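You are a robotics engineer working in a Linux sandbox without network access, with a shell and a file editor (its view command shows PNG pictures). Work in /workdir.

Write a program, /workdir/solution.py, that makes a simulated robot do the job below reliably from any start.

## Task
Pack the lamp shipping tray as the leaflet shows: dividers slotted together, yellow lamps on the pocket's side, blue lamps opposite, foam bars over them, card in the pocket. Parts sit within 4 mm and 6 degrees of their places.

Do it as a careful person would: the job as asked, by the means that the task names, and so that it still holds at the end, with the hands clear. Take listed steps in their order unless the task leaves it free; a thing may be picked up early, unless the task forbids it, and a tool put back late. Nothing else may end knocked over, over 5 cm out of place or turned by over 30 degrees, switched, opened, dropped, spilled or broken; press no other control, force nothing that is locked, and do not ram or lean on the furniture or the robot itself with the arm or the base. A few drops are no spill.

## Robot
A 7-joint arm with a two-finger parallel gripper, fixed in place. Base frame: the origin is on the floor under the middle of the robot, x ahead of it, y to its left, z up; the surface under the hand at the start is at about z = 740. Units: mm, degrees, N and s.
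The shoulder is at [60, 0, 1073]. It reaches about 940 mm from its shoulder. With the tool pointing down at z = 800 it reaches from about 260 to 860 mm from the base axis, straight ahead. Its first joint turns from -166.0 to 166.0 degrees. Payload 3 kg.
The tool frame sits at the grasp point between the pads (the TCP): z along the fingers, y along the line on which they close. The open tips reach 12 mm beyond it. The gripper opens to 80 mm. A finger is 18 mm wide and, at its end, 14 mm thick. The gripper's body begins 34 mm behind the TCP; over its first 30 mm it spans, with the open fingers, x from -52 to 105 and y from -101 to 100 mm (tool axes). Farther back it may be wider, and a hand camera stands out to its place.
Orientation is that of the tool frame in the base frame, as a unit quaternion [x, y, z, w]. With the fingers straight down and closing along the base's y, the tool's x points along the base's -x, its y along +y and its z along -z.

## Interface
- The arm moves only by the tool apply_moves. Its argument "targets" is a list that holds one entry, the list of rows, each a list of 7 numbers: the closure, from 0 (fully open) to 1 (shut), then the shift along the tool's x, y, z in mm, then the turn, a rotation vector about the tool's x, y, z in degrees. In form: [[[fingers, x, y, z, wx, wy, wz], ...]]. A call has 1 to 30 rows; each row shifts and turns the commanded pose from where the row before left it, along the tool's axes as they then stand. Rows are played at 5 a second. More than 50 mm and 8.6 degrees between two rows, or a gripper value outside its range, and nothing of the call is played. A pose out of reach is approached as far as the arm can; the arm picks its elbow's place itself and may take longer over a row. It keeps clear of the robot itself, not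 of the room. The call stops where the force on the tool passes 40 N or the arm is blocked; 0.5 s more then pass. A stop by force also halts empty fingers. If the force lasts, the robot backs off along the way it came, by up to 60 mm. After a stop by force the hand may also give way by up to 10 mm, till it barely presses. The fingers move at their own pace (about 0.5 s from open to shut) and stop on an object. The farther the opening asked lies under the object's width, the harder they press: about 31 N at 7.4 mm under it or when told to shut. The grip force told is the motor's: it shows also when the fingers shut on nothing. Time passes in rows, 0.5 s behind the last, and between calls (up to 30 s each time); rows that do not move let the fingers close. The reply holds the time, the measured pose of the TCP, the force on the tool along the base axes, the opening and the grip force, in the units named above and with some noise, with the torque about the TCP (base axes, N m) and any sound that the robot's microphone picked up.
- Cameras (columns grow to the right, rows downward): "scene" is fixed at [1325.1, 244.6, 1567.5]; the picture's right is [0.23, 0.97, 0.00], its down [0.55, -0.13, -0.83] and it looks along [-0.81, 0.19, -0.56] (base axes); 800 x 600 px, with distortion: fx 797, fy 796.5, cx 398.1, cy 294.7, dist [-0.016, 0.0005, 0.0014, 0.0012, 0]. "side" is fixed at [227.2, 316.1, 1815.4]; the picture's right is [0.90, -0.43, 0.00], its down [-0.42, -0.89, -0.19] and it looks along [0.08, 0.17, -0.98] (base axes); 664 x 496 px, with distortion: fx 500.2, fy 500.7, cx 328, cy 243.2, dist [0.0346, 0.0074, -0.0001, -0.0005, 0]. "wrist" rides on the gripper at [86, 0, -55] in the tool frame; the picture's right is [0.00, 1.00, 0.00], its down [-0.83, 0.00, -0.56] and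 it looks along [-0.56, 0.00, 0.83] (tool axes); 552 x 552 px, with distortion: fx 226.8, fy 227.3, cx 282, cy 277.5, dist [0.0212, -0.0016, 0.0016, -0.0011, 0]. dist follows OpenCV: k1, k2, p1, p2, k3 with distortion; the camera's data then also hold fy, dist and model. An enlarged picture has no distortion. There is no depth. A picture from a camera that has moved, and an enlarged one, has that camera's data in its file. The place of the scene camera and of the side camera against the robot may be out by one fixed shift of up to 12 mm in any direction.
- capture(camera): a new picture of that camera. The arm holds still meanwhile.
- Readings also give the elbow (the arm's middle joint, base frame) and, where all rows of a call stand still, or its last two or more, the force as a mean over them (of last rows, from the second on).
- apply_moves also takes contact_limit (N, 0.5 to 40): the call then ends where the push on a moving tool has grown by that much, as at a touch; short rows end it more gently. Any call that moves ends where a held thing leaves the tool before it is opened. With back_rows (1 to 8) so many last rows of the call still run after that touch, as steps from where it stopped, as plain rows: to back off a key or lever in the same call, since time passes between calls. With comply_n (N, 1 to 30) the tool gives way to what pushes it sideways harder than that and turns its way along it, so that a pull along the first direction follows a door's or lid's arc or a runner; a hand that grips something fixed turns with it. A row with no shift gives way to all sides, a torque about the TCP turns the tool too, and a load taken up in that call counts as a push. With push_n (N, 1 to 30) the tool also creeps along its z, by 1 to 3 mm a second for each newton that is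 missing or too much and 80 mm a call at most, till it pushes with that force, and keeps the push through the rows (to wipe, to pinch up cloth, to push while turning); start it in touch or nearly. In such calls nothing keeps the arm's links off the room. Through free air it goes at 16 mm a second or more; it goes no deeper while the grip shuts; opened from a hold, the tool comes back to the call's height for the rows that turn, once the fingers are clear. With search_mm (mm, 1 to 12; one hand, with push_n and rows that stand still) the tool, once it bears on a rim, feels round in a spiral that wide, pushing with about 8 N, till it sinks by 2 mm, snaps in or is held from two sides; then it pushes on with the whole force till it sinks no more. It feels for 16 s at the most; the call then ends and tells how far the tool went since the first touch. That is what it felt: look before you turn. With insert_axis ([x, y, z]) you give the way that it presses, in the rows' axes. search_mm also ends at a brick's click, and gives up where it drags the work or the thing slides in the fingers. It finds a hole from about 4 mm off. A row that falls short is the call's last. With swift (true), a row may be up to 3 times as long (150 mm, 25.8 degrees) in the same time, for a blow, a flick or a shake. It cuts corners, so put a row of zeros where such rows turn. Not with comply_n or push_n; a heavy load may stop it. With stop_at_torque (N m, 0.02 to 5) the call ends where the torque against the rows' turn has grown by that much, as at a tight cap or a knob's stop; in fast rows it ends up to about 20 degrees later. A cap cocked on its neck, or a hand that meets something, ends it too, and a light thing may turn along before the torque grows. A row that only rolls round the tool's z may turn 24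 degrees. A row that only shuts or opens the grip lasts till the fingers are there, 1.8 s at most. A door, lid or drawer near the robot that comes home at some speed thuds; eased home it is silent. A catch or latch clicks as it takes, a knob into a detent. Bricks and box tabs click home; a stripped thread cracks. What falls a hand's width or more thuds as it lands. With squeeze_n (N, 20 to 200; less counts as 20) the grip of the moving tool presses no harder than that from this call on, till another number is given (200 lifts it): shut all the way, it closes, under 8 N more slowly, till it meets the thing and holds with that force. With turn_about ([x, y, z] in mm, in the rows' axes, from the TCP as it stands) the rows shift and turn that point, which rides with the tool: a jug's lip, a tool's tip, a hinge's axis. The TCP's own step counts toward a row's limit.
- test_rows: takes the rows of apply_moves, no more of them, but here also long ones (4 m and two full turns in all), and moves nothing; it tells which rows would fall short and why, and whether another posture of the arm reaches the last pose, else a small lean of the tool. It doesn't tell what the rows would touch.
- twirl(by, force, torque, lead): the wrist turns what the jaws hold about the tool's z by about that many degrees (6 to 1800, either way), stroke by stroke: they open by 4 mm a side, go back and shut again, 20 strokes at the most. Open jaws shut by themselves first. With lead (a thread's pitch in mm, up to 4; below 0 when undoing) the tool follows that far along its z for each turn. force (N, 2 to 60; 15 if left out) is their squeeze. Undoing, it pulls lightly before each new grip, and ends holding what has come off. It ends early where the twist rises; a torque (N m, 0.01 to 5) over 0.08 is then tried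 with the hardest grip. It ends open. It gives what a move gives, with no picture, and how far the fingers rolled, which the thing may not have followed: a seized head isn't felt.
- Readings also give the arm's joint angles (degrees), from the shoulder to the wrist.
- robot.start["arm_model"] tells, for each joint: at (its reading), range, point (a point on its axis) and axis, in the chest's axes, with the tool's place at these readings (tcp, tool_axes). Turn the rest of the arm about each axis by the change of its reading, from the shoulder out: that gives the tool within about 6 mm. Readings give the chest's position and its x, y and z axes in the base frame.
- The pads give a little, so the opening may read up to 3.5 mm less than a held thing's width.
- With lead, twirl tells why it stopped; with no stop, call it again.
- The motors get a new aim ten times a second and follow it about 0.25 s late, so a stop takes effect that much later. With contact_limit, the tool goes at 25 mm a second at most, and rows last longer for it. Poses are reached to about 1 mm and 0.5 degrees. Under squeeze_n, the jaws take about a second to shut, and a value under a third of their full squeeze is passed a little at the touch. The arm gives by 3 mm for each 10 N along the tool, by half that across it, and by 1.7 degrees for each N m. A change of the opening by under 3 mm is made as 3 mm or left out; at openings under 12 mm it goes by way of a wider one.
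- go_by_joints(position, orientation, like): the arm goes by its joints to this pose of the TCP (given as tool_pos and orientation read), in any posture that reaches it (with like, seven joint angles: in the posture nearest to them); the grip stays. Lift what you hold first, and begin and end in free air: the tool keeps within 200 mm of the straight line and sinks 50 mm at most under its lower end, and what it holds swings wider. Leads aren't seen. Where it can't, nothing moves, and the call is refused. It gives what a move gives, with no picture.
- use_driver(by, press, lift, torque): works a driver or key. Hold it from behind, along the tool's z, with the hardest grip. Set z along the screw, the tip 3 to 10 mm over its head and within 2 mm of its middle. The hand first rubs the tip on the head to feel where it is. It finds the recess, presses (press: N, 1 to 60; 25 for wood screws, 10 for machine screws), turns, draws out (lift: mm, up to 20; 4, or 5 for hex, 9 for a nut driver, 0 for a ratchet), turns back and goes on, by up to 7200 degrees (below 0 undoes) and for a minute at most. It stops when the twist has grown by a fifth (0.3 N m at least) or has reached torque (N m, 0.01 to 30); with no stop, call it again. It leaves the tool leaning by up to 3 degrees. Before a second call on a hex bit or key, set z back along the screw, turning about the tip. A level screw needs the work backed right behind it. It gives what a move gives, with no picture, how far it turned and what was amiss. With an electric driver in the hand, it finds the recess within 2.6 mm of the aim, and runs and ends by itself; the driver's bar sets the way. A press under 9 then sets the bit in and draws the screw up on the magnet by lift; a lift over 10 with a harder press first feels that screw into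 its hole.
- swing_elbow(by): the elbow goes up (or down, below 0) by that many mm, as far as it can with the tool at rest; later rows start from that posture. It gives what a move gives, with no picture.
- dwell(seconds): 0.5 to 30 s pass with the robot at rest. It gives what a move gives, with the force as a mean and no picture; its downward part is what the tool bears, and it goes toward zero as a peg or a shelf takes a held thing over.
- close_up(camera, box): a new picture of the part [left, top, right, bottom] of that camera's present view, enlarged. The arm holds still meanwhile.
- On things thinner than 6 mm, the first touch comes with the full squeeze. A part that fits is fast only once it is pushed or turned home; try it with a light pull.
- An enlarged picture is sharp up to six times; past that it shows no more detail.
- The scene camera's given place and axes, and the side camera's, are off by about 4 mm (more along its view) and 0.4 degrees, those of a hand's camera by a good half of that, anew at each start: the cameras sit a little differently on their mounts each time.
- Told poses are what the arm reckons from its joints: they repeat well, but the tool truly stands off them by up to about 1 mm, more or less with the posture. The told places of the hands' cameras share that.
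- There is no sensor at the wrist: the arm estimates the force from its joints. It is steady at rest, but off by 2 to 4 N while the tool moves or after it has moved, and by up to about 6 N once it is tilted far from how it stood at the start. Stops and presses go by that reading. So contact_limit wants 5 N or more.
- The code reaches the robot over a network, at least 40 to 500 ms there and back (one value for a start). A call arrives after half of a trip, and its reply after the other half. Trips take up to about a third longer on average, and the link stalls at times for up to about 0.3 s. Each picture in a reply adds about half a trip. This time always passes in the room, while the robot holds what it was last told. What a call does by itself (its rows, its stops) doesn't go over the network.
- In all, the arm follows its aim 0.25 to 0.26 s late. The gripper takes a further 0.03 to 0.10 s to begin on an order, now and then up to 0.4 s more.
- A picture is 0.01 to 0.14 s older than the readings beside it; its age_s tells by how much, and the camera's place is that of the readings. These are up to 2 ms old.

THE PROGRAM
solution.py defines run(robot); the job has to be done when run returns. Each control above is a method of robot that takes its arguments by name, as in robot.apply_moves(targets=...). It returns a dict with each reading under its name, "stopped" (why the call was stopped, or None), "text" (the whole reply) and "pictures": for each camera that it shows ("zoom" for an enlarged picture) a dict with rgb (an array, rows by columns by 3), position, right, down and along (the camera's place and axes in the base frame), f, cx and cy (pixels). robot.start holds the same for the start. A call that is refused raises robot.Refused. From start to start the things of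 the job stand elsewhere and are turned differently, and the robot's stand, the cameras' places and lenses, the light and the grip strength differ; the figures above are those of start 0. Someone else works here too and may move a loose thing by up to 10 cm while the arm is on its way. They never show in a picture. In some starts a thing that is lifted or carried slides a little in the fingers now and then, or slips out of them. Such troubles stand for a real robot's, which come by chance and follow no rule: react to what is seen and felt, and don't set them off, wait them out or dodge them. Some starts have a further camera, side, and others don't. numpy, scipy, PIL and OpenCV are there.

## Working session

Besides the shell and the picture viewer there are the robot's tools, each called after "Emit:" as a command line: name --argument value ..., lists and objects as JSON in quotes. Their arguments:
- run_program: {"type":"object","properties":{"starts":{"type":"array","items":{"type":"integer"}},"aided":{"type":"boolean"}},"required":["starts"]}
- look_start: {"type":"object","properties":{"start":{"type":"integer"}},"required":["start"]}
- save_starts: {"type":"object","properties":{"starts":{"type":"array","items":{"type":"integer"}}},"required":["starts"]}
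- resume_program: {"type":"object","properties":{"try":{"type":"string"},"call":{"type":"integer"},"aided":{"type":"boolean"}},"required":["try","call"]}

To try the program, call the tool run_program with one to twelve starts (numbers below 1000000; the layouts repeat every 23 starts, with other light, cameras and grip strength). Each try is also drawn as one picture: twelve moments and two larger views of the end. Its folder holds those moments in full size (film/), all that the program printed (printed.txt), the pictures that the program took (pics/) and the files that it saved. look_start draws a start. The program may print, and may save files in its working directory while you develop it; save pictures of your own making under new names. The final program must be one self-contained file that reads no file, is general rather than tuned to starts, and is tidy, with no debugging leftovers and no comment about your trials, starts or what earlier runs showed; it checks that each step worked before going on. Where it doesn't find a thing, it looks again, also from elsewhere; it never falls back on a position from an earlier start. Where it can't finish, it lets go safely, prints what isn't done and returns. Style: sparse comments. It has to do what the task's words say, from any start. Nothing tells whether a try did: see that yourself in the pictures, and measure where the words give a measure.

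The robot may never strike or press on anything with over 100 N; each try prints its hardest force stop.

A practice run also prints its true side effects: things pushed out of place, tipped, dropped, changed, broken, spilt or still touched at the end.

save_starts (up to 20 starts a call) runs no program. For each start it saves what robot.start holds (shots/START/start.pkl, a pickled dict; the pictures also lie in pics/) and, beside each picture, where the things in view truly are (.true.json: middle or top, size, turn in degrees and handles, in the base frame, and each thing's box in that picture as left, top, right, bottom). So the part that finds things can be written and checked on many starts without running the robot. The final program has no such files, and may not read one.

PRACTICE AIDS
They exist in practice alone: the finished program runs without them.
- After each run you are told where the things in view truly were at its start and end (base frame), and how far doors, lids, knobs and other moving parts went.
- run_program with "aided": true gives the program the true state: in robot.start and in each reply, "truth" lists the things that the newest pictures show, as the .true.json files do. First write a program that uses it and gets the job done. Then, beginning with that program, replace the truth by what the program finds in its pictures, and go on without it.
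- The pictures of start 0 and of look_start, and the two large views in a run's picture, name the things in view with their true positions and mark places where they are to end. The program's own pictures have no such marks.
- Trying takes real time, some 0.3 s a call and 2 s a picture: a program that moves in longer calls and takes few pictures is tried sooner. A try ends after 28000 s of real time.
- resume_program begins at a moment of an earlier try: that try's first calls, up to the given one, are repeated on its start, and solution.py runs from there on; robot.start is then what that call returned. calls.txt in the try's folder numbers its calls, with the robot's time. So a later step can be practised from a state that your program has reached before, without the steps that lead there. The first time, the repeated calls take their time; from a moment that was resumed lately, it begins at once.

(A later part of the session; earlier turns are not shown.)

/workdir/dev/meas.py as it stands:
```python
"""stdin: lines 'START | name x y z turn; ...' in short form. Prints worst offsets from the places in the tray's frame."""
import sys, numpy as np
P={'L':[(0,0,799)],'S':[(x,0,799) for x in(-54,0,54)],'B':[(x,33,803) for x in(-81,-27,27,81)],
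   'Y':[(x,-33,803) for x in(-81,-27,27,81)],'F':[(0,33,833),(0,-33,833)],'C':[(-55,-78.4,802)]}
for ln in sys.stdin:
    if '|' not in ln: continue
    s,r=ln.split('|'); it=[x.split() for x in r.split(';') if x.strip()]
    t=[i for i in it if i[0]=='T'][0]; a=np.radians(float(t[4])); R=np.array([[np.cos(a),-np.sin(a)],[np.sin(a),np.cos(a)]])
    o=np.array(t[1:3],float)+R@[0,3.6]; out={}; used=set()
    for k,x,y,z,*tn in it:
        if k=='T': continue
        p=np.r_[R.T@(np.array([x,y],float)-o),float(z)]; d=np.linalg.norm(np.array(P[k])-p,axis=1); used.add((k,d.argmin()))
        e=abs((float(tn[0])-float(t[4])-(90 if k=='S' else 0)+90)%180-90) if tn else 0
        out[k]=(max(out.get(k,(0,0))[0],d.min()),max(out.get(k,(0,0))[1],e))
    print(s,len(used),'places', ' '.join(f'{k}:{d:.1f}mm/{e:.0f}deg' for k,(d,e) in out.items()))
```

View /workdir/runs/061_start212/film.png

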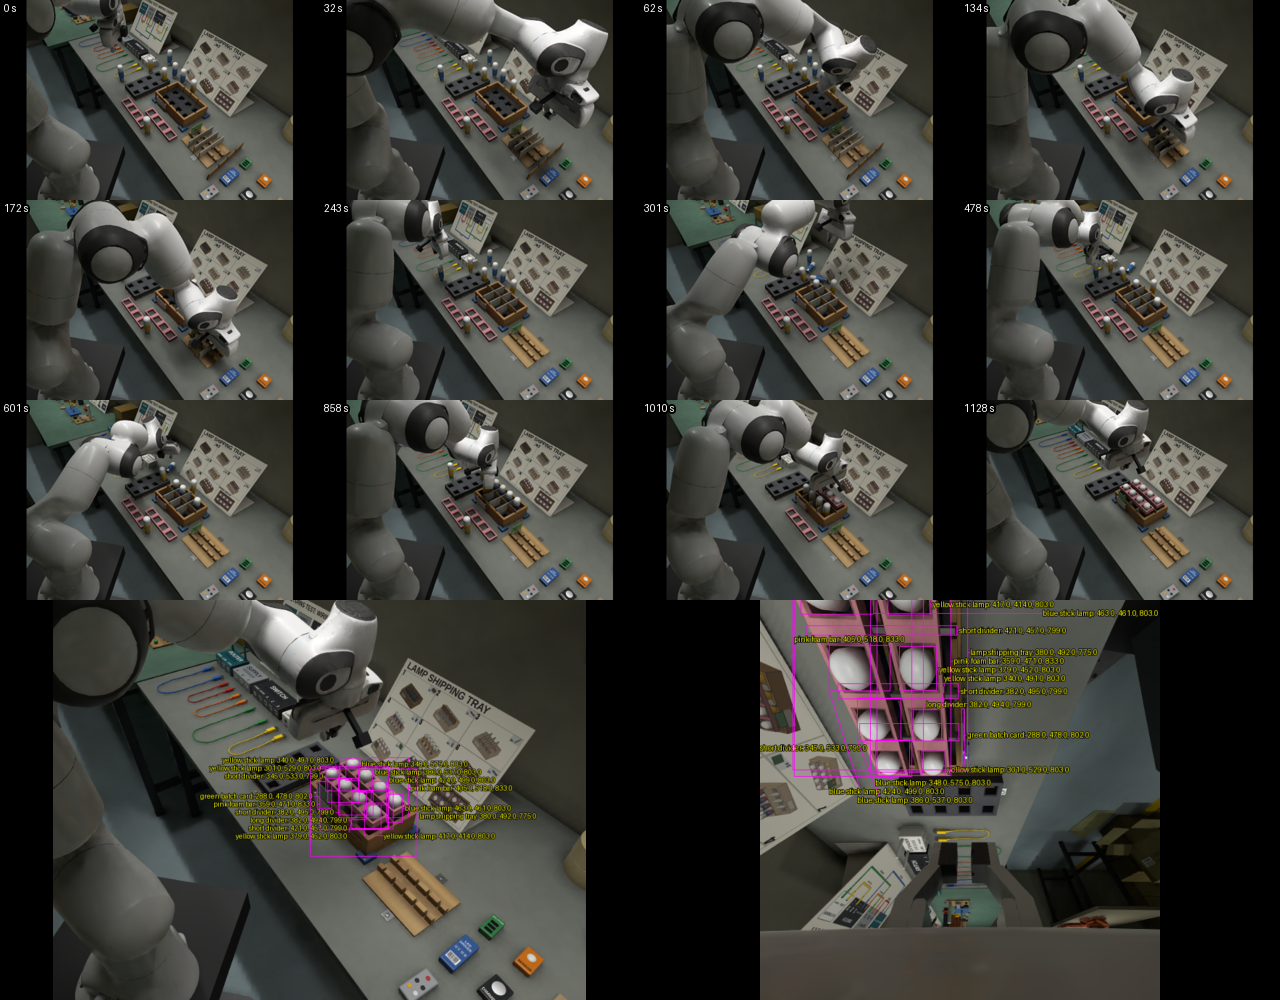

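Emit:
run_program --starts '[220,221,222,223]'

```text
start 220: the program ran to its end; ended at 786 s after 409 calls; force stops 0; side effects: none; picture: runs/063_start220/film.png
truly, at the start (base frame, mm): long divider middle [681.0, 149.0, 754.0], turned 53.0 degrees; short divider middle [567.0, 239.0, 771.0], turned 45.0 degrees; short divider middle [590.0, 216.0, 771.0], turned 45.0 degrees; short divider middle [614.0, 192.0, 771.0], turned 45.0 degrees; green batch card middle [544.0, 262.0, 783.0], turned 45.0 degrees; yellow stick lamp middle [71.0, 478.0, 797.0], turned 115.0 degrees; yellow stick lamp middle [401.0, 731.0, 797.0], turned 48.0 degrees; yellow stick lamp middle [200.0, 645.0, 797.0], turned 26.0 degrees; yellow stick lamp middle [366.0, 773.0, 797.0], turned -150.0 degrees; pink foam bar middle [343.0, 207.0, 749.0], turned 123.0 degrees; blue stick lamp middle [137.0, 612.0, 797.0], turned 39.0 degrees; blue stick lamp middle [246.0, 330.0, 797.0], turned -144.0 degrees; blue stick lamp middle [166.0, 398.0, 797.0], turned 103.0 degrees; blue stick lamp middle [105.0, 541.0, 797.0], turned 130.0 degrees; pink foam bar middle [336.0, 347.0, 749.0], turned -40.0 degrees; lamp shipping tray middle [450.0, 422.0, 775.0], turned -45.0 degrees
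truly, at the end (base frame, mm): long divider middle [453.0, 425.0, 799.0], turned 135.0 degrees; short divider middle [491.0, 387.0, 799.0], turned 45.0 degrees; short divider middle [415.0, 464.0, 799.0], turned 45.0 degrees; short divider middle [453.0, 425.0, 799.0], turned 45.0 degrees; green batch card middle [359.0, 407.0, 802.0], turned 135.0 degrees; yellow stick lamp middle [372.0, 458.0, 803.0], turned 174.0 degrees; yellow stick lamp middle [449.0, 382.0, 803.0], turned 34.0 degrees; yellow stick lamp middle [487.0, 344.0, 803.0], turned 26.0 degrees; yellow stick lamp middle [410.0, 421.0, 803.0], turned 151.0 degrees; pink foam bar middle [475.0, 449.0, 833.0], turned 135.0 degrees; blue stick lamp middle [495.0, 429.0, 803.0], turned 39.0 degrees; blue stick lamp middle [457.0, 467.0, 803.0], turned -99.0 degrees; blue stick lamp middle [533.0, 392.0, 803.0], turned 29.0 degrees; blue stick lamp middle [418.0, 505.0, 803.0], turned 130.0 degrees; pink foam bar middle [429.0, 402.0, 833.0], turned 135.0 degrees; lamp shipping tray middle [450.0, 422.0, 775.0], turned -45.0 degrees
The tray is packed.

start 221: the program ran to its end; ended at 705 s after 392 calls; force stops 0; side effects: none; picture: runs/063_start221/film.png
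truly, at the start (base frame, mm): long divider middle [662.0, -316.0, 765.0], turned -5.0 degrees; short divider middle [670.0, -182.0, 771.0], turned 0.0 degrees; short divider middle [670.0, -215.0, 771.0], turned 0.0 degrees; short divider middle [670.0, -248.0, 771.0], turned 0.0 degrees; green batch card middle [670.0, -149.0, 783.0], turned 0.0 degrees; yellow stick lamp middle [493.0, 240.0, 797.0], turned -175.0 degrees; yellow stick lamp middle [496.0, 84.0, 797.0], turned -172.0 degrees; yellow stick lamp middle [507.0, 327.0, 797.0], turned 8.0 degrees; yellow stick lamp middle [845.0, 195.0, 797.0], turned 178.0 degrees; pink foam bar middle [493.0, -85.0, 749.0], turned -91.0 degrees; blue stick lamp middle [552.0, 408.0, 797.0], turned 2.0 degrees; blue stick lamp middle [619.0, 387.0, 797.0], turned 23.0 degrees; blue stick lamp middle [724.0, 384.0, 797.0], turned 49.0 degrees; blue stick lamp middle [763.0, 298.0, 805.0], turned -90.0 degrees; pink foam bar middle [568.0, 13.0, 749.0], turned -87.0 degrees
truly, at the end (base frame, mm): long divider middle [719.0, 30.0, 799.0], turned 90.0 degrees; short divider middle [719.0, 84.0, 799.0], turned 0.0 degrees; short divider middle [720.0, -24.0, 799.0], turned 0.0 degrees; short divider middle [719.0, 30.0, 799.0], turned 0.0 degrees; green batch card middle [642.0, 83.0, 802.0], turned 90.0 degrees; yellow stick lamp middle [686.0, 3.0, 803.0], turned -176.0 degrees; yellow stick lamp middle [687.0, 57.0, 803.0], turned -82.0 degrees; yellow stick lamp middle [687.0, 111.0, 803.0], turned 8.0 degrees; yellow stick lamp middle [687.0, -52.0, 803.0], turned -107.0 degrees; pink foam bar middle [753.0, 31.0, 833.0], turned -90.0 degrees; blue stick lamp middle [753.0, 3.0, 803.0], turned 3.0 degrees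; blue stick lamp middle [753.0, 57.0, 803.0], turned 9.0 degrees; blue stick lamp middle [753.0, -51.0, 803.0], turned 4.0 degrees; blue stick lamp middle [753.0, 111.0, 803.0], turned -90.0 degrees; pink foam bar middle [688.0, 31.0, 833.0], turned -90.0 degrees; lamp shipping tray middle [716.0, 30.0, 775.0], turned -90.0 degrees
The tray is packed.

start 222: the program ran to its end; ended at 725 s after 393 calls; force stops 0; side effects: none; picture: runs/063_start222/film.png
truly, at the start (base frame, mm): long divider middle [690.0, 159.0, 765.0], turned 40.0 degrees; short divider middle [567.0, 239.0, 771.0], turned 45.0 degrees; short divider middle [590.0, 216.0, 771.0], turned 45.0 degrees; short divider middle [614.0, 192.0, 771.0], turned 45.0 degrees; green batch card middle [544.0, 262.0, 783.0], turned 45.0 degrees; yellow stick lamp middle [388.0, 667.0, 797.0], turned 67.0 degrees; yellow stick lamp middle [97.0, 475.0, 797.0], turned -6.0 degrees; yellow stick lamp middle [112.0, 577.0, 797.0], turned 55.0 degrees; yellow stick lamp middle [139.0, 642.0, 797.0], turned -154.0 degrees; pink foam bar middle [216.0, 329.0, 749.0], turned 127.0 degrees; blue stick lamp middle [213.0, 667.0, 797.0], turned -170.0 degrees; blue stick lamp middle [206.0, 556.0, 805.0], turned -45.0 degrees; blue stick lamp middle [400.0, 788.0, 797.0], turned -82.0 degrees; blue stick lamp middle [293.0, 644.0, 805.0], turned -45.0 degrees; pink foam bar middle [333.0, 325.0, 749.0], turned -45.0 degrees; lamp shipping tray middle [450.0, 422.0, 775.0], turned -45.0 degrees
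truly, at the end (base frame, mm): long divider middle [453.0, 423.0, 799.0], turned 135.0 degrees; short divider middle [491.0, 385.0, 799.0], turned 45.0 degrees; short divider middle [453.0, 423.0, 799.0], turned 45.0 degrees; short divider middle [415.0, 462.0, 799.0], turned 45.0 degrees; green batch card middle [360.0, 408.0, 802.0], turned 135.0 degrees; yellow stick lamp middle [373.0, 458.0, 803.0], turned 67.0 degrees; yellow stick lamp middle [448.0, 382.0, 803.0], turned -6.0 degrees; yellow stick lamp middle [488.0, 343.0, 803.0], turned 56.0 degrees; yellow stick lamp middle [411.0, 419.0, 803.0], turned -170.0 degrees; pink foam bar middle [478.0, 447.0, 833.0], turned 135.0 degrees; blue stick lamp middle [496.0, 428.0, 803.0], turned -169.0 degrees; blue stick lamp middle [420.0, 504.0, 803.0], turned -45.0 degrees; blue stick lamp middle [458.0, 466.0, 803.0], turned 23.0 degrees; blue stick lamp middle [533.0, 390.0, 803.0], turned 0.0 degrees; pink foam bar middle [430.0, 400.0, 833.0], turned -45.0 degrees; lamp shipping tray middle [451.0, 421.0, 775.0], turned -45.0 degrees
The tray is packed.

start 223: the program ran to its end; ended at 629 s after 388 calls; force stops 0; side effects: none; picture: runs/063_start223/film.png
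truly, at the start (base frame, mm): long divider middle [637.0, 169.0, 771.0], turned 45.0 degrees; short divider middle [567.0, 239.0, 771.0], turned 45.0 degrees; short divider middle [590.0, 216.0, 771.0], turned 45.0 degrees; short divider middle [614.0, 192.0, 771.0], turned 45.0 degrees; green batch card middle [544.0, 262.0, 783.0], turned 45.0 degrees; yellow stick lamp middle [60.0, 490.0, 797.0], turned 55.0 degrees; yellow stick lamp middle [120.0, 592.0, 797.0], turned 142.0 degrees; yellow stick lamp middle [542.0, 536.0, 797.0], turned -20.0 degrees; yellow stick lamp middle [399.0, 706.0, 797.0], turned 30.0 degrees; pink foam bar middle [302.0, 287.0, 749.0], turned -39.0 degrees; blue stick lamp middle [110.0, 421.0, 797.0], turned 103.0 degrees; blue stick lamp middle [185.0, 384.0, 797.0], turned -21.0 degrees; blue stick lamp middle [339.0, 755.0, 797.0], turned -64.0 degrees; blue stick lamp middle [199.0, 672.0, 797.0], turned 142.0 degrees; pink foam bar middle [360.0, 332.0, 749.0], turned -45.0 degrees; remote middle [610.0, 6.0, 748.0], turned -48.0 degrees
truly, at the end (base frame, mm): long divider middle [452.0, 424.0, 799.0], turned 135.0 degrees; short divider middle [414.0, 462.0, 799.0], turned 45.0 degrees; short divider middle [452.0, 424.0, 799.0], turned 45.0 degrees; short divider middle [490.0, 386.0, 799.0], turned 45.0 degrees; green batch card middle [358.0, 407.0, 802.0], turned 135.0 degrees; yellow stick lamp middle [410.0, 419.0, 803.0], turned 55.0 degrees; yellow stick lamp middle [449.0, 381.0, 803.0], turned 141.0 degrees; yellow stick lamp middle [487.0, 343.0, 803.0], turned -20.0 degrees; yellow stick lamp middle [371.0, 458.0, 803.0], turned 31.0 degrees; pink foam bar middle [476.0, 447.0, 833.0], turned -45.0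 degrees; blue stick lamp middle [456.0, 466.0, 803.0], turned 118.0 degrees; blue stick lamp middle [494.0, 428.0, 803.0], turned 10.0 degrees; blue stick lamp middle [533.0, 390.0, 803.0], turned -4.0 degrees; blue stick lamp middle [418.0, 504.0, 803.0], turned 143.0 degrees; pink foam bar middle [428.0, 401.0, 833.0], turned -45.0 degrees; lamp shipping tray middle [450.0, 421.0, 775.0], turned -45.0 degrees
The tray is packed.
```

```bash
cd /workdir && python3 dev/meas.py <<'E'
220 | L 453 425 799 135; S 491 387 799 45; S 415 464 799 45; S 453 425 799 45; C 359 407 802 135; Y 372 458 803; Y 449 382 803; Y 487 344 803; Y 410 421 803; F 475 449 833 135; B 495 429 803; B 457 467 803; B 533 392 803; B 418 505 803; F 429 402 833 135; T 450 422 775 -45
221 | L 719 30 799 90; S 719 84 799 0; S 720 -24 799 0; S 719 30 799 0; C 642 83 802 90; Y 686 3 803; Y 687 57 803; Y 687 111 803; Y 687 -52 803; F 753 31 833 -90; B 753 3 803; B 753 57 803; B 753 -51 803; B 753 111 803; F 688 31 833 -90; T 716 30 775 -90
222 | L 453 423 799 135; S 491 385 799 45; S 453 423 799 45; S 415 462 799 45; C 360 408 802 135; Y 373 458 803; Y 448 382 803; Y 488 343 803; Y 411 419 803; F 478 447 833 135; B 496 428 803; B 420 504 803; B 458 466 803; B 533 390 803; F 430 400 833 -45; T 451 421 775 -45
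223 | L 452 424 799 135; S 414 462 799 45; S 452 424 799 45; S 490 386 799 45; C 358 407 802 135; Y 410 419 803; Y 449 381 803; Y 487 343 803; Y 371 458 803; F 476 447 833 -45; B 456 466 803; B 494 428 803; B 533 390 803; B 418 504 803; F 428 401 833 -45; T 450 421 775 -45
E
```

```text
220  15 places L:0.6mm/0deg S:1.4mm/0deg C:1.3mm/0deg Y:0.7mm/0deg F:1.4mm/0deg B:1.4mm/0deg
221  15 places L:0.6mm/0deg S:0.6mm/0deg C:2.2mm/0deg Y:1.1mm/0deg F:1.7mm/0deg B:0.4mm/0deg
222  15 places L:0.8mm/0deg S:0.8mm/0deg C:1.3mm/0deg Y:1.6mm/0deg F:1.1mm/0deg B:1.2mm/0deg
223  15 places L:0.7mm/0deg S:1.0mm/0deg C:0.2mm/0deg Y:1.1mm/0deg F:1.4mm/0deg B:1.0mm/0deg
```

Emit:
run_program --starts '[224,225,226,227]'

```text
start 224: the program ran to its end; ended at 665 s after 382 calls; force stops 0; side effects: none; picture: runs/064_start224/film.png
truly, at the start (base frame, mm): long divider middle [726.0, -316.0, 765.0], turned 12.0 degrees; short divider middle [670.0, -182.0, 771.0], turned 0.0 degrees; short divider middle [670.0, -215.0, 771.0], turned 0.0 degrees; short divider middle [670.0, -248.0, 771.0], turned 0.0 degrees; green batch card middle [670.0, -149.0, 783.0], turned 0.0 degrees; yellow stick lamp middle [480.0, 247.0, 797.0], turned -99.0 degrees; yellow stick lamp middle [507.0, 333.0, 797.0], turned -65.0 degrees; yellow stick lamp middle [874.0, 273.0, 797.0], turned 45.0 degrees; yellow stick lamp middle [864.0, 103.0, 797.0], turned 177.0 degrees; pink foam bar middle [508.0, 23.0, 749.0], turned -93.0 degrees; blue stick lamp middle [571.0, 400.0, 797.0], turned 149.0 degrees; blue stick lamp middle [645.0, 375.0, 797.0], turned 23.0 degrees; blue stick lamp middle [701.0, 298.0, 805.0], turned -90.0 degrees; blue stick lamp middle [831.0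, 194.0, 797.0], turned -18.0 degrees; pink foam bar middle [587.0, 6.0, 749.0], turned -93.0 degrees; remote middle [535.0, -377.0, 748.0], turned -93.0 degrees
truly, at the end (base frame, mm): long divider middle [719.0, 30.0, 799.0], turned 90.0 degrees; short divider middle [719.0, -23.0, 799.0], turned 0.0 degrees; short divider middle [719.0, 31.0, 799.0], turned 0.0 degrees; short divider middle [719.0, 85.0, 799.0], turned 0.0 degrees; green batch card middle [642.0, 84.0, 802.0], turned 90.0 degrees; yellow stick lamp middle [686.0, 58.0, 803.0], turned -99.0 degrees; yellow stick lamp middle [687.0, 112.0, 803.0], turned -65.0 degrees; yellow stick lamp middle [687.0, 3.0, 803.0], turned 75.0 degrees; yellow stick lamp middle [687.0, -50.0, 803.0], turned 177.0 degrees; pink foam bar middle [754.0, 31.0, 833.0], turned -90.0 degrees; blue stick lamp middle [753.0, 4.0, 803.0], turned 149.0 degrees; blue stick lamp middle [752.0, -51.0, 803.0], turned 68.0 degrees; blue stick lamp middle [753.0, 111.0, 803.0], turned -90.0 degrees; blue stick lamp middle [753.0, 58.0, 803.0], turned -123.0 degrees; pink foam bar middle [687.0, 32.0, 833.0], turned -90.0 degrees; lamp shipping tray middle [716.0, 30.0, 775.0], turned -90.0 degrees
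The tray is packed.

start 225: the program ran to its end; ended at 733 s after 389 calls; force stops 0; side effects: none; picture: runs/064_start225/film.png
truly, at the start (base frame, mm): long divider middle [648.0, 212.0, 765.0], turned 32.0 degrees; short divider middle [602.0, 345.0, 771.0], turned 45.0 degrees; short divider middle [626.0, 322.0, 771.0], turned 45.0 degrees; short divider middle [649.0, 298.0, 771.0], turned 45.0 degrees; green batch card middle [579.0, 368.0, 783.0], turned 45.0 degrees; yellow stick lamp middle [102.0, 681.0, 797.0], turned -133.0 degrees; yellow stick lamp middle [288.0, 616.0, 805.0], turned -45.0 degrees; yellow stick lamp middle [332.0, 660.0, 805.0], turned -45.0 degrees; yellow stick lamp middle [352.0, 839.0, 797.0], turned 150.0 degrees; pink foam bar middle [332.0, 391.0, 749.0], turned 142.0 degrees; blue stick lamp middle [235.0, 772.0, 797.0], turned -8.0 degrees; blue stick lamp middle [169.0, 742.0, 797.0], turned -122.0 degrees; blue stick lamp middle [440.0, 738.0, 797.0], turned -84.0 degrees; blue stick lamp middle [169.0, 535.0, 797.0], turned 43.0 degrees; pink foam bar middle [390.0, 442.0, 749.0], turned -46.0 degrees; lamp shipping tray middle [485.0, 528.0, 775.0], turned -45.0 degrees
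truly, at the end (base frame, mm): long divider middle [487.0, 530.0, 799.0], turned 135.0 degrees; short divider middle [449.0, 567.0, 799.0], turned 45.0 degrees; short divider middle [488.0, 529.0, 799.0], turned 45.0 degrees; short divider middle [526.0, 491.0, 799.0], turned 45.0 degrees; green batch card middle [396.0, 512.0, 802.0], turned 135.0 degrees; yellow stick lamp middle [407.0, 563.0, 803.0], turned -133.0 degrees; yellow stick lamp middle [446.0, 525.0, 803.0], turned -45.0 degrees; yellow stick lamp middle [484.0, 487.0, 803.0], turned -45.0 degrees; yellow stick lamp middle [522.0, 448.0, 803.0], turned -165.0 degrees; pink foam bar middle [512.0, 553.0, 833.0], turned 135.0 degrees; blue stick lamp middle [493.0, 571.0, 803.0], turned 112.0 degrees; blue stick lamp middle [454.0, 611.0, 803.0], turned -123.0 degrees; blue stick lamp middle [569.0, 495.0, 803.0], turned 20.0 degrees; blue stick lamp middle [531.0, 534.0, 803.0], turned 44.0 degrees; pink foam bar middle [464.0, 506.0, 833.0], turned 134.0 degrees; lamp shipping tray middle [486.0, 527.0, 775.0], turned -45.0 degrees
The tray is packed.

start 226: the program ran to its end; ended at 964 s after 583 calls; force stops 0; side effects: none; picture: runs/064_start226/film.png
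truly, at the start (base frame, mm): long divider middle [741.0, 231.0, 765.0], turned 53.0 degrees; short divider middle [638.0, 310.0, 771.0], turned 45.0 degrees; short divider middle [661.0, 286.0, 771.0], turned 45.0 degrees; short divider middle [684.0, 263.0, 771.0], turned 45.0 degrees; green batch card middle [614.0, 333.0, 783.0], turned 45.0 degrees; yellow stick lamp middle [211.0, 511.0, 797.0], turned -115.0 degrees; yellow stick lamp middle [286.0, 754.0, 797.0], turned -111.0 degrees; yellow stick lamp middle [276.0, 458.0, 797.0], turned 125.0 degrees; yellow stick lamp middle [412.0, 824.0, 797.0], turned 173.0 degrees; pink foam bar middle [368.0, 331.0, 749.0], turned -48.0 degrees; blue stick lamp middle [233.0, 583.0, 805.0], turned -45.0 degrees; blue stick lamp middle [533.0, 667.0, 797.0], turned -11.0 degrees; blue stick lamp middle [110.0, 613.0, 797.0], turned 79.0 degrees; blue stick lamp middle [453.0, 719.0, 797.0], turned -77.0 degrees; pink foam bar middle [431.0, 402.0, 749.0], turned -45.0 degrees; lamp shipping tray middle [521.0, 492.0, 775.0], turned -45.0 degrees
truly, at the end (base frame, mm): long divider middle [523.0, 495.0, 799.0], turned 135.0 degrees; short divider middle [485.0, 533.0, 799.0], turned 45.0 degrees; short divider middle [524.0, 494.0, 799.0], turned 45.0 degrees; short divider middle [562.0, 457.0, 799.0], turned 45.0 degrees; green batch card middle [428.0, 477.0, 802.0], turned 135.0 degrees; yellow stick lamp middle [443.0, 528.0, 803.0], turned -115.0 degrees; yellow stick lamp middle [558.0, 414.0, 803.0], turned -21.0 degrees; yellow stick lamp middle [519.0, 452.0, 803.0], turned 125.0 degrees; yellow stick lamp middle [481.0, 491.0, 803.0], turned -127.0 degrees; pink foam bar middle [547.0, 519.0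, 833.0], turned -45.0 degrees; blue stick lamp middle [490.0, 575.0, 803.0], turned -34.0 degrees; blue stick lamp middle [528.0, 536.0, 803.0], turned 108.0 degrees; blue stick lamp middle [566.0, 499.0, 803.0], turned 79.0 degrees; blue stick lamp middle [604.0, 460.0, 803.0], turned 58.0 degrees; pink foam bar middle [501.0, 471.0, 833.0], turned -45.0 degrees; lamp shipping tray middle [521.0, 492.0, 775.0], turned -45.0 degrees
Looking again: stopped in row 5: the held thing left the tool; the commanded pose is now the measured one
Looking again: the card does not go in
The tray is packed.

start 227: the program ran to its end; ended at 668 s after 397 calls; force stops 0; side effects: none; picture: runs/064_start227/film.png
truly, at the start (base frame, mm): long divider middle [739.0, 281.0, 765.0], turned 41.0 degrees; short divider middle [602.0, 345.0, 771.0], turned 45.0 degrees; short divider middle [626.0, 322.0, 771.0], turned 45.0 degrees; short divider middle [649.0, 298.0, 771.0], turned 45.0 degrees; green batch card middle [579.0, 368.0, 783.0], turned 45.0 degrees; yellow stick lamp middle [244.0, 572.0, 805.0], turned -45.0 degrees; yellow stick lamp middle [213.0, 725.0, 797.0], turned 94.0 degrees; yellow stick lamp middle [103.0, 626.0, 797.0], turned 79.0 degrees; yellow stick lamp middle [429.0, 798.0, 797.0], turned -27.0 degrees; pink foam bar middle [383.0, 334.0, 749.0], turned -34.0 degrees; blue stick lamp middle [353.0, 837.0, 797.0], turned -17.0 degrees; blue stick lamp middle [136.0, 711.0, 797.0], turned 29.0 degrees; blue stick lamp middle [270.0, 802.0, 797.0], turned -24.0 degrees; blue stick lamp middle [150.0, 545.0, 797.0], turned -106.0 degrees; pink foam bar middle [395.0, 438.0, 749.0], turned -45.0 degrees; remote middle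 [645.0, 112.0, 748.0], turned -48.0 degrees
truly, at the end (base frame, mm): long divider middle [488.0, 529.0, 799.0], turned 135.0 degrees; short divider middle [527.0, 491.0, 799.0], turned 45.0 degrees; short divider middle [488.0, 530.0, 799.0], turned 45.0 degrees; short divider middle [449.0, 568.0, 799.0], turned 45.0 degrees; green batch card middle [394.0, 514.0, 802.0], turned 135.0 degrees; yellow stick lamp middle [408.0, 564.0, 803.0], turned -44.0 degrees; yellow stick lamp middle [484.0, 488.0, 803.0], turned 95.0 degrees; yellow stick lamp middle [446.0, 527.0, 803.0], turned 79.0 degrees; yellow stick lamp middle [522.0, 449.0, 803.0], turned 18.0 degrees; pink foam bar middle [511.0, 554.0, 833.0], turned -45.0 degrees; blue stick lamp middle [493.0, 572.0, 803.0], turned 72.0 degrees; blue stick lamp middle [455.0, 611.0, 803.0], turned 29.0 degrees; blue stick lamp middle [569.0, 496.0, 803.0], turned 66.0 degrees; blue stick lamp middle [531.0, 533.0, 803.0], turned -106.0 degrees; pink foam bar middle [464.0, 508.0, 833.0], turned 135.0 degrees; lamp shipping tray middle [486.0, 527.0, 775.0], turned -45.0 degrees
The tray is packed.
```

Emit:
run_program --starts '[228,229,230,231]'

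```text
start 228: the program ran to its end; ended at 769 s after 421 calls; force stops 0; side effects: none; picture: runs/065_start228/film.png
truly, at the start (base frame, mm): long divider middle [779.0, 169.0, 771.0], turned 45.0 degrees; short divider middle [709.0, 239.0, 771.0], turned 45.0 degrees; short divider middle [732.0, 216.0, 771.0], turned 45.0 degrees; short divider middle [755.0, 192.0, 771.0], turned 45.0 degrees; green batch card middle [685.0, 262.0, 783.0], turned 45.0 degrees; yellow stick lamp middle [472.0, 520.0, 797.0], turned -135.0 degrees; yellow stick lamp middle [387.0, 712.0, 797.0], turned -141.0 degrees; yellow stick lamp middle [365.0, 375.0, 797.0], turned 8.0 degrees; yellow stick lamp middle [329.0, 672.0, 797.0], turned -129.0 degrees; pink foam bar middle [521.0, 171.0, 749.0], turned 125.0 degrees; blue stick lamp middle [547.0, 753.0, 797.0], turned 158.0 degrees; blue stick lamp middle [221.0, 577.0, 797.0], turned 82.0 degrees; blue stick lamp middle [244.0, 455.0, 797.0], turned -167.0 degrees; blue stick lamp middle [276.0, 611.0, 797.0], turned 134.0 degrees; pink foam bar middle [501.0, 332.0, 749.0], turned -45.0 degrees; lamp shipping tray middle [591.0, 422.0, 775.0], turned -45.0 degrees
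truly, at the end (base frame, mm): long divider middle [594.0, 424.0, 799.0], turned 135.0 degrees; short divider middle [556.0, 462.0, 799.0], turned 45.0 degrees; short divider middle [631.0, 386.0, 799.0], turned 45.0 degrees; short divider middle [594.0, 424.0, 799.0], turned 44.0 degrees; green batch card middle [501.0, 407.0, 802.0], turned 135.0 degrees; yellow stick lamp middle [514.0, 459.0, 803.0], turned -135.0 degrees; yellow stick lamp middle [628.0, 343.0, 803.0], turned -141.0 degrees; yellow stick lamp middle [590.0, 382.0, 803.0], turned 8.0 degrees; yellow stick lamp middle [552.0, 420.0, 803.0], turned -128.0 degrees; pink foam bar middle [618.0, 447.0, 833.0], turned 135.0 degrees; blue stick lamp middle [599.0, 466.0, 803.0], turned -127.0 degrees; blue stick lamp middle [561.0, 505.0, 803.0], turned 81.0 degrees; blue stick lamp middle [675.0, 390.0, 803.0], turned 163.0 degrees; blue stick lamp middle [636.0, 428.0, 803.0], turned 134.0 degrees; pink foam bar middle [571.0, 401.0, 833.0], turned -45.0 degrees; lamp shipping tray middle [591.0, 422.0, 775.0], turned -45.0 degrees
The tray is packed.

start 229: the program ran to its end; ended at 676 s after 392 calls; force stops 0; side effects: none; picture: runs/065_start229/film.png
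truly, at the start (base frame, mm): long divider middle [779.0, 98.0, 771.0], turned 45.0 degrees; short divider middle [709.0, 168.0, 771.0], turned 45.0 degrees; short divider middle [732.0, 145.0, 771.0], turned 45.0 degrees; short divider middle [755.0, 122.0, 771.0], turned 45.0 degrees; green batch card middle [685.0, 192.0, 783.0], turned 45.0 degrees; yellow stick lamp middle [330.0, 337.0, 797.0], turned -28.0 degrees; yellow stick lamp middle [575.0, 550.0, 797.0], turned -126.0 degrees; yellow stick lamp middle [438.0, 483.0, 805.0], turned -45.0 degrees; yellow stick lamp middle [189.0, 450.0, 797.0], turned 174.0 degrees; pink foam bar middle [442.0, 196.0, 749.0], turned -49.0 degrees; blue stick lamp middle [292.0, 561.0, 797.0], turned -21.0 degrees; blue stick lamp middle [347.0, 486.0, 805.0], turned -45.0 degrees; blue stick lamp middle [399.0, 633.0, 797.0], turned -13.0 degrees; blue stick lamp middle [340.0, 603.0, 797.0], turned 25.0 degrees; pink foam bar middle [470.0, 289.0, 749.0], turned -42.0 degrees; remote middle [751.0, -65.0, 748.0], turned -48.0 degrees
truly, at the end (base frame, mm): long divider middle [594.0, 354.0, 799.0], turned 135.0 degrees; short divider middle [632.0, 316.0, 799.0], turned 45.0 degrees; short divider middle [594.0, 353.0, 799.0], turned 45.0 degrees; short divider middle [556.0, 392.0, 799.0], turned 45.0 degrees; green batch card middle [501.0, 337.0, 802.0], turned 135.0 degrees; yellow stick lamp middle [590.0, 312.0, 803.0], turned 92.0 degrees; yellow stick lamp middle [551.0, 349.0, 803.0], turned -126.0 degrees; yellow stick lamp middle [514.0, 388.0, 803.0], turned -45.0 degrees; yellow stick lamp middle [628.0, 274.0, 803.0], turned 114.0 degrees; pink foam bar middle [617.0, 377.0, 833.0], turned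 -45.0 degrees; blue stick lamp middle [599.0, 396.0, 803.0], turned -21.0 degrees; blue stick lamp middle [561.0, 434.0, 803.0], turned -45.0 degrees; blue stick lamp middle [675.0, 320.0, 803.0], turned -58.0 degrees; blue stick lamp middle [637.0, 358.0, 803.0], turned 25.0 degrees; pink foam bar middle [570.0, 331.0, 833.0], turned -45.0 degrees; lamp shipping tray middle [592.0, 351.0, 775.0], turned -45.0 degrees
The tray is packed.

start 230: the program ran to its end; ended at 746 s after 440 calls; force stops 0; side effects: none; picture: runs/065_start230/film.png
truly, at the start (base frame, mm): long divider middle [668.0, 552.0, 765.0], turned 88.0 degrees; short divider middle [532.0, 570.0, 771.0], turned 90.0 degrees; short divider middle [565.0, 570.0, 771.0], turned 90.0 degrees; short divider middle [598.0, 570.0, 771.0], turned 90.0 degrees; green batch card middle [499.0, 570.0, 783.0], turned 90.0 degrees; yellow stick lamp middle [148.0, 733.0, 797.0], turned -103.0 degrees; yellow stick lamp middle [-9.0, 763.0, 797.0], turned -6.0 degrees; yellow stick lamp middle [129.0, 386.0, 797.0], turned 116.0 degrees; yellow stick lamp middle [81.0, 758.0, 797.0], turned 162.0 degrees; pink foam bar middle [291.0, 392.0, 749.0], turned 176.0 degrees; blue stick lamp middle [-36.0, 566.0, 797.0], turned 39.0 degrees; blue stick lamp middle [-19.0, 675.0, 797.0], turned 0.0 degrees; blue stick lamp middle [52.0, 601.0, 805.0], turned 0.0 degrees; blue stick lamp middle [-34.0, 439.0, 797.0], turned -53.0 degrees; pink foam bar middle [340.0, 483.0, 749.0], turned -1.0 degrees; yellow lead middle [-115.0, 518.0, 743.0]
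truly, at the end (base frame, mm): long divider middle [320.0, 620.0, 799.0], turned 180.0 degrees; short divider middle [266.0, 621.0, 799.0], turned 89.0 degrees; short divider middle [374.0, 620.0, 799.0], turned 90.0 degrees; short divider middle [321.0, 620.0, 799.0], turned 90.0 degrees; green batch card middle [266.0, 540.0, 802.0], turned 180.0 degrees; yellow stick lamp middle [348.0, 586.0, 803.0], turned -102.0 degrees; yellow stick lamp middle [240.0, 587.0, 803.0], turned -16.0 degrees; yellow stick lamp middle [293.0, 587.0, 803.0], turned -124.0 degrees; yellow stick lamp middle [401.0, 587.0, 803.0], turned -168.0 degrees; pink foam bar middle [321.0, 653.0, 833.0], turned -179.0 degrees; blue stick lamp middle [401.0, 653.0, 803.0], turned 84.0 degrees; blue stick lamp middle [348.0, 653.0, 803.0], turned 0.0 degrees; blue stick lamp middle [240.0, 653.0, 803.0], turned 0.0 degrees; blue stick lamp middle [293.0, 653.0, 803.0], turned -9.0 degrees; pink foam bar middle [321.0, 587.0, 833.0], turned 0.0 degrees; lamp shipping tray middle [320.0, 616.0, 775.0], turned 0.0 degrees
Looking again: stopped in row 5: the held thing left the tool; the commanded pose is now the measured one
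The tray is packed.

start 231: the program ran to its end; ended at 1515 s after 800 calls; force stops 1, the hardest at 40 N; side effects: none; picture: runs/065_start231/film.png
truly, at the start (base frame, mm): long divider middle [676.0, 139.0, 742.0], turned 48.0 degrees; short divider middle [567.0, 239.0, 771.0], turned 45.0 degrees; short divider middle [590.0, 216.0, 771.0], turned 45.0 degrees; short divider middle [614.0, 192.0, 771.0], turned 45.0 degrees; green batch card middle [544.0, 262.0, 783.0], turned 45.0 degrees; yellow stick lamp middle [55.0, 514.0, 797.0], turned 37.0 degrees; yellow stick lamp middle [254.0, 701.0, 797.0], turned -21.0 degrees; yellow stick lamp middle [426.0, 641.0, 797.0], turned 53.0 degrees; yellow stick lamp middle [137.0, 603.0, 797.0], turned -20.0 degrees; pink foam bar middle [304.0, 278.0, 749.0], turned -37.0 degrees; blue stick lamp middle [479.0, 730.0, 797.0], turned -118.0 degrees; blue stick lamp middle [179.0, 380.0, 797.0], turned 91.0 degrees; blue stick lamp middle [250.0, 600.0, 805.0], turned -45.0 degrees; blue stick lamp middle [205.0, 668.0, 797.0], turned 107.0 degrees; pink foam bar middle [360.0, 332.0, 749.0], turned -45.0 degrees; remote middle [610.0, 6.0, 748.0], turned -48.0 degrees
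truly, at the end (base frame, mm): long divider middle [452.0, 424.0, 799.0], turned -45.0 degrees; short divider middle [491.0, 385.0, 799.0], turned 45.0 degrees; short divider middle [453.0, 425.0, 799.0], turned 45.0 degrees; short divider middle [414.0, 462.0, 799.0], turned 45.0 degrees; green batch card middle [359.0, 407.0, 802.0], turned 135.0 degrees; yellow stick lamp middle [487.0, 343.0, 803.0], turned -8.0 degrees; yellow stick lamp middle [410.0, 420.0, 803.0], turned -46.0 degrees; yellow stick lamp middle [372.0, 457.0, 803.0], turned 53.0 degrees; yellow stick lamp middle [448.0, 382.0, 803.0], turned -20.0 degrees; pink foam bar middle [476.0, 448.0, 833.0], turned -45.0 degrees; blue stick lamp middle [457.0, 466.0, 803.0], turned 32.0 degrees; blue stick lamp middle [533.0, 390.0, 803.0], turned 121.0 degrees; blue stick lamp middle [418.0, 505.0, 803.0], turned -45.0 degrees; blue stick lamp middle [495.0, 429.0, 803.0], turned 106.0 degrees; pink foam bar middle [429.0, 400.0, 833.0], turned -45.0 degrees; lamp shipping tray middle [450.0, 421.0, 775.0], turned -45.0 degrees
Looking again: stopped in row 5: the held thing left the tool; the commanded pose is now the measured one
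Looking again: something is in the way of the hand
Looking again: something is in the way of the hand
Looking again: something is in the way of the hand
Looking again: something is in the way of the hand
Looking again: something is in the way of the hand
Looking again: something is in the way of the hand
Looking again: something is in the way of the hand
The tray is packed.
```

Emit:
run_program --starts '[232,233,234]'

```text
start 232: the program ran to its end; ended at 713 s after 400 calls; force stops 0; side effects: none; picture: runs/066_start232/film.png
truly, at the start (base frame, mm): long divider middle [632.0, 236.0, 765.0], turned 42.0 degrees; short divider middle [496.0, 310.0, 771.0], turned 45.0 degrees; short divider middle [520.0, 286.0, 771.0], turned 45.0 degrees; short divider middle [543.0, 263.0, 771.0], turned 45.0 degrees; green batch card middle [473.0, 333.0, 783.0], turned 45.0 degrees; yellow stick lamp middle [138.0, 537.0, 805.0], turned -45.0 degrees; yellow stick lamp middle [-10.0, 585.0, 797.0], turned 142.0 degrees; yellow stick lamp middle [226.0, 624.0, 805.0], turned -45.0 degrees; yellow stick lamp middle [24.0, 523.0, 797.0], turned -13.0 degrees; pink foam bar middle [163.0, 409.0, 749.0], turned -46.0 degrees; blue stick lamp middle [175.0, 488.0, 797.0], turned 83.0 degrees; blue stick lamp middle [283.0, 817.0, 797.0], turned -99.0 degrees; blue stick lamp middle [365.0, 702.0, 797.0], turned -51.0 degrees; blue stick lamp middle [96.0, 716.0, 797.0], turned 176.0 degrees; pink foam bar middle [312.0, 370.0, 749.0], turned -42.0 degrees; yellow lead middle [2.0, 731.0, 743.0]
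truly, at the end (base frame, mm): long divider middle [382.0, 494.0, 799.0], turned 135.0 degrees; short divider middle [343.0, 532.0, 799.0], turned 45.0 degrees; short divider middle [381.0, 494.0, 799.0], turned 45.0 degrees; short divider middle [420.0, 456.0, 799.0], turned 45.0 degrees; green batch card middle [288.0, 478.0, 802.0], turned 135.0 degrees; yellow stick lamp middle [339.0, 491.0, 803.0], turned -45.0 degrees; yellow stick lamp middle [377.0, 452.0, 803.0], turned 142.0 degrees; yellow stick lamp middle [301.0, 529.0, 803.0], turned -45.0 degrees; yellow stick lamp middle [416.0, 413.0, 803.0], turned -12.0 degrees; pink foam bar middle [404.0, 518.0, 833.0], turned -45.0 degrees; blue stick lamp middle [386.0, 538.0, 803.0], turned 82.0 degrees; blue stick lamp middle [463.0, 460.0, 803.0], turned -25.0 degrees; blue stick lamp middle [347.0, 575.0, 803.0], turned -52.0 degrees; blue stick lamp middle [424.0, 499.0, 803.0], turned 176.0 degrees; pink foam bar middle [358.0, 471.0, 833.0], turned -45.0 degrees; lamp shipping tray middle [379.0, 492.0, 775.0], turned -45.0 degrees
The tray is packed.

start 233: the program ran to its end; ended at 1194 s after 588 calls; force stops 0; side effects: none; picture: runs/066_start233/film.png
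truly, at the start (base frame, mm): long divider middle [684.0, -276.0, 745.0], turned 3.0 degrees; short divider middle [670.0, -132.0, 771.0], turned 0.0 degrees; short divider middle [670.0, -165.0, 771.0], turned 0.0 degrees; short divider middle [670.0, -198.0, 771.0], turned 0.0 degrees; green batch card middle [670.0, -99.0, 783.0], turned 0.0 degrees; yellow stick lamp middle [475.0, 272.0, 797.0], turned 30.0 degrees; yellow stick lamp middle [856.0, 385.0, 797.0], turned 119.0 degrees; yellow stick lamp middle [600.0, 439.0, 797.0], turned 57.0 degrees; yellow stick lamp middle [875.0, 256.0, 797.0], turned -144.0 degrees; pink foam bar middle [518.0, -144.0, 749.0], turned 87.0 degrees; blue stick lamp middle [577.0, 348.0, 805.0], turned -90.0 degrees; blue stick lamp middle [504.0, 411.0, 797.0], turned 144.0 degrees; blue stick lamp middle [497.0, 348.0, 797.0], turned -28.0 degrees; blue stick lamp middle [661.0, 435.0, 797.0], turned 48.0 degrees; pink foam bar middle [538.0, 125.0, 749.0], turned 110.0 degrees; lamp shipping tray middle [716.0, 80.0, 775.0], turned -90.0 degrees
truly, at the end (base frame, mm): long divider middle [720.0, 80.0, 799.0], turned 90.0 degrees; short divider middle [720.0, 133.0, 799.0], turned 0.0 degrees; short divider middle [720.0, 80.0, 799.0], turned 0.0 degrees; short divider middle [719.0, 26.0, 799.0], turned 0.0 degrees; green batch card middle [642.0, 134.0, 802.0], turned 90.0 degrees; yellow stick lamp middle [686.0, 161.0, 803.0], turned 30.0 degrees; yellow stick lamp middle [686.0, 52.0, 803.0], turned 148.0 degrees; yellow stick lamp middle [687.0, -2.0, 803.0], turned 57.0 degrees; yellow stick lamp middle [686.0, 107.0, 803.0], turned -84.0 degrees; pink foam bar middle [754.0, 80.0, 833.0], turned 90.0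 degrees; blue stick lamp middle [752.0, 160.0, 803.0], turned -89.0 degrees; blue stick lamp middle [753.0, 106.0, 803.0], turned 145.0 degrees; blue stick lamp middle [754.0, -1.0, 803.0], turned -13.0 degrees; blue stick lamp middle [753.0, 52.0, 803.0], turned 48.0 degrees; pink foam bar middle [687.0, 80.0, 833.0], turned 90.0 degrees; lamp shipping tray middle [716.0, 80.0, 775.0], turned -90.0 degrees
truly, parts that move: brown sample box right front ear turns from 90 (shut) to 0 (open) degrees: -0 at the start, -0 to -0 on the way, -0 at the end; brown sample box inner wall turns from 90 (shut) to 0 (open) degrees: -0 at the start, -0 to -0 on the way, -0 at the end
Looking again: the divider is not down
Looking again: the long divider is not where it was
Looking again: the long divider is not where it was
Looking again: the divider is not down
The tray is packed.

start 234: the program ran to its end; ended at 797 s after 455 calls; force stops 0; side effects: none; picture: runs/066_start234/film.png
truly, at the start (base frame, mm): long divider middle [811.0, 218.0, 765.0], turned 46.0 degrees; short divider middle [673.0, 274.0, 771.0], turned 45.0 degrees; short divider middle [697.0, 251.0, 771.0], turned 45.0 degrees; short divider middle [720.0, 228.0, 771.0], turned 45.0 degrees; green batch card middle [650.0, 298.0, 783.0], turned 45.0 degrees; yellow stick lamp middle [540.0, 740.0, 797.0], turned -166.0 degrees; yellow stick lamp middle [230.0, 635.0, 797.0], turned 69.0 degrees; yellow stick lamp middle [333.0, 441.0, 797.0], turned -175.0 degrees; yellow stick lamp middle [439.0, 748.0, 797.0], turned -106.0 degrees; pink foam bar middle [417.0, 291.0, 749.0], turned -41.0 degrees; blue stick lamp middle [220.0, 466.0, 797.0], turned -19.0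 degrees; blue stick lamp middle [267.0, 422.0, 797.0], turned -153.0 degrees; blue stick lamp middle [419.0, 815.0, 797.0], turned 112.0 degrees; blue stick lamp middle [170.0, 539.0, 797.0], turned 116.0 degrees; pink foam bar middle [484.0, 339.0, 749.0], turned -49.0 degrees
truly, at the end (base frame, mm): long divider middle [558.0, 460.0, 799.0], turned 135.0 degrees; short divider middle [596.0, 422.0, 799.0], turned 45.0 degrees; short divider middle [559.0, 460.0, 799.0], turned 45.0 degrees; short divider middle [520.0, 498.0, 799.0], turned 45.0 degrees; green batch card middle [462.0, 442.0, 802.0], turned 135.0 degrees; yellow stick lamp middle [554.0, 418.0, 803.0], turned -105.0 degrees; yellow stick lamp middle [516.0, 455.0, 803.0], turned 69.0 degrees; yellow stick lamp middle [477.0, 493.0, 803.0], turned -174.0 degrees; yellow stick lamp middle [592.0, 379.0, 803.0], turned 29.0 degrees; pink foam bar middle [583.0, 484.0, 833.0], turned -45.0 degrees; blue stick lamp middle [563.0, 502.0, 803.0], turned -19.0 degrees; blue stick lamp middle [639.0, 426.0, 803.0], turned 132.0 degrees; blue stick lamp middle [602.0, 464.0, 803.0], turned 52.0 degrees; blue stick lamp middle [525.0, 540.0, 803.0], turned 115.0 degrees; pink foam bar middle [535.0, 436.0, 833.0], turned -45.0 degrees; lamp shipping tray middle [556.0, 457.0, 775.0], turned -45.0 degrees
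Looking again: something is in the way of the hand
The tray is packed.
```

```bash
cd /workdir && python3 dev/meas.py <<'E'
224 | L 719 30 799 90; S 719 -23 799 0; S 719 31 799 0; S 719 85 799 0; C 642 84 802 90; Y 686 58 803; Y 687 112 803; Y 687 3 803; Y 687 -50 803; F 754 31 833 -90; B 753 4 803; B 752 -51 803; B 753 111 803; B 753 58 803; F 687 32 833 -90; T 716 30 775 -90
225 | L 487 530 799 135; S 449 567 799 45; S 488 529 799 45; S 526 491 799 45; C 396 512 802 135; Y 407 563 803; Y 446 525 803; Y 484 487 803; Y 522 448 803; F 512 553 833 135; B 493 571 803; B 454 611 803; B 569 495 803; B 531 534 803; F 464 506 833 134; T 486 527 775 -45
226 | L 523 495 799 135; S 485 533 799 45; S 524 494 799 45; S 562 457 799 45; C 428 477 802 135; Y 443 528 803; Y 558 414 803; Y 519 452 803; Y 481 491 803; F 547 519 833 -45; B 490 575 803; B 528 536 803; B 566 499 803; B 604 460 803; F 501 471 833 -45; T 521 492 775 -45
227 | L 488 529 799 135; S 527 491 799 45; S 488 530 799 45; S 449 568 799 45; C 394 514 802 135; Y 408 564 803; Y 484 488 803; Y 446 527 803; Y 522 449 803; F 511 554 833 -45; B 493 572 803; B 455 611 803; B 569 496 803; B 531 533 803; F 464 508 833 135; T 486 527 775 -45
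228 | L 594 424 799 135; S 556 462 799 45; S 631 386 799 45; S 594 424 799 44; C 501 407 802 135; Y 514 459 803; Y 628 343 803; Y 590 382 803; Y 552 420 803; F 618 447 833 135; B 599 466 803; B 561 505 803; B 675 390 803; B 636 428 803; F 571 401 833 -45; T 591 422 775 -45
229 | L 594 354 799 135; S 632 316 799 45; S 594 353 799 45; S 556 392 799 45; C 501 337 802 135; Y 590 312 803; Y 551 349 803; Y 514 388 803; Y 628 274 803; F 617 377 833 -45; B 599 396 803; B 561 434 803; B 675 320 803; B 637 358 803; F 570 331 833 -45; T 592 351 775 -45
230 | L 320 620 799 180; S 266 621 799 89; S 374 620 799 90; S 321 620 799 90; C 266 540 802 180; Y 348 586 803; Y 240 587 803; Y 293 587 803; Y 401 587 803; F 321 653 833 -179; B 401 653 803; B 348 653 803; B 240 653 803; B 293 653 803; F 321 587 833 0; T 320 616 775 0
231 | L 452 424 799 -45; S 491 385 799 45; S 453 425 799 45; S 414 462 799 45; C 359 407 802 135; Y 487 343 803; Y 410 420 803; Y 372 457 803; Y 448 382 803; F 476 448 833 -45; B 457 466 803; B 533 390 803; B 418 505 803; B 495 429 803; F 429 400 833 -45; T 450 421 775 -45
232 | L 382 494 799 135; S 343 532 799 45; S 381 494 799 45; S 420 456 799 45; C 288 478 802 135; Y 339 491 803; Y 377 452 803; Y 301 529 803; Y 416 413 803; F 404 518 833 -45; B 386 538 803; B 463 460 803; B 347 575 803; B 424 499 803; F 358 471 833 -45; T 379 492 775 -45
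233 | L 720 80 799 90; S 720 133 799 0; S 720 80 799 0; S 719 26 799 0; C 642 134 802 90; Y 686 161 803; Y 686 52 803; Y 687 -2 803; Y 686 107 803; F 754 80 833 90; B 752 160 803; B 753 106 803; B 754 -1 803; B 753 52 803; F 687 80 833 90; T 716 80 775 -90
234 | L 558 460 799 135; S 596 422 799 45; S 559 460 799 45; S 520 498 799 45; C 462 442 802 135; Y 554 418 803; Y 516 455 803; Y 477 493 803; Y 592 379 803; F 583 484 833 -45; B 563 502 803; B 639 426 803; B 602 464 803; B 525 540 803; F 535 436 833 -45; T 556 457 775 -45
E
md5sum solution.py
```

```text
224  15 places L:0.6mm/0deg S:1.2mm/0deg C:1.3mm/0deg Y:1.2mm/0deg F:2.0mm/0deg B:1.1mm/0deg
225  15 places L:1.6mm/0deg S:1.5mm/0deg C:2.0mm/0deg Y:1.1mm/0deg F:1.2mm/1deg B:1.0mm/0deg
226  15 places L:0.7mm/0deg S:0.7mm/0deg C:1.6mm/0deg Y:0.7mm/0deg F:1.1mm/0deg B:1.0mm/0deg
227  15 places L:0.8mm/0deg S:1.4mm/0deg C:1.0mm/0deg Y:1.7mm/0deg F:2.2mm/0deg B:0.9mm/0deg
228  15 places L:0.7mm/0deg S:1.0mm/1deg C:2.0mm/0deg Y:1.2mm/0deg F:1.4mm/0deg B:1.6mm/0deg
229  15 places L:0.7mm/0deg S:1.0mm/0deg C:0.8mm/0deg Y:1.2mm/0deg F:1.4mm/0deg B:0.4mm/0deg
230  15 places L:0.4mm/0deg S:1.4mm/1deg C:1.6mm/0deg Y:1.2mm/0deg F:1.1mm/1deg B:1.1mm/0deg
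231  15 places L:0.7mm/0deg S:1.5mm/0deg C:0.8mm/0deg Y:0.9mm/0deg F:1.1mm/0deg B:1.2mm/0deg
232  15 places L:0.7mm/0deg S:0.8mm/0deg C:0.8mm/0deg Y:1.1mm/0deg F:0.9mm/0deg B:1.0mm/0deg
233  15 places L:0.4mm/0deg S:1.1mm/0deg C:1.3mm/0deg Y:1.2mm/0deg F:1.4mm/0deg B:1.4mm/0deg
234  15 places L:0.7mm/0deg S:1.0mm/0deg C:2.4mm/0deg Y:1.1mm/0deg F:1.6mm/0deg B:1.0mm/0deg
40e6e742289b2e2af501e6797b5b45ce  solution.py
```

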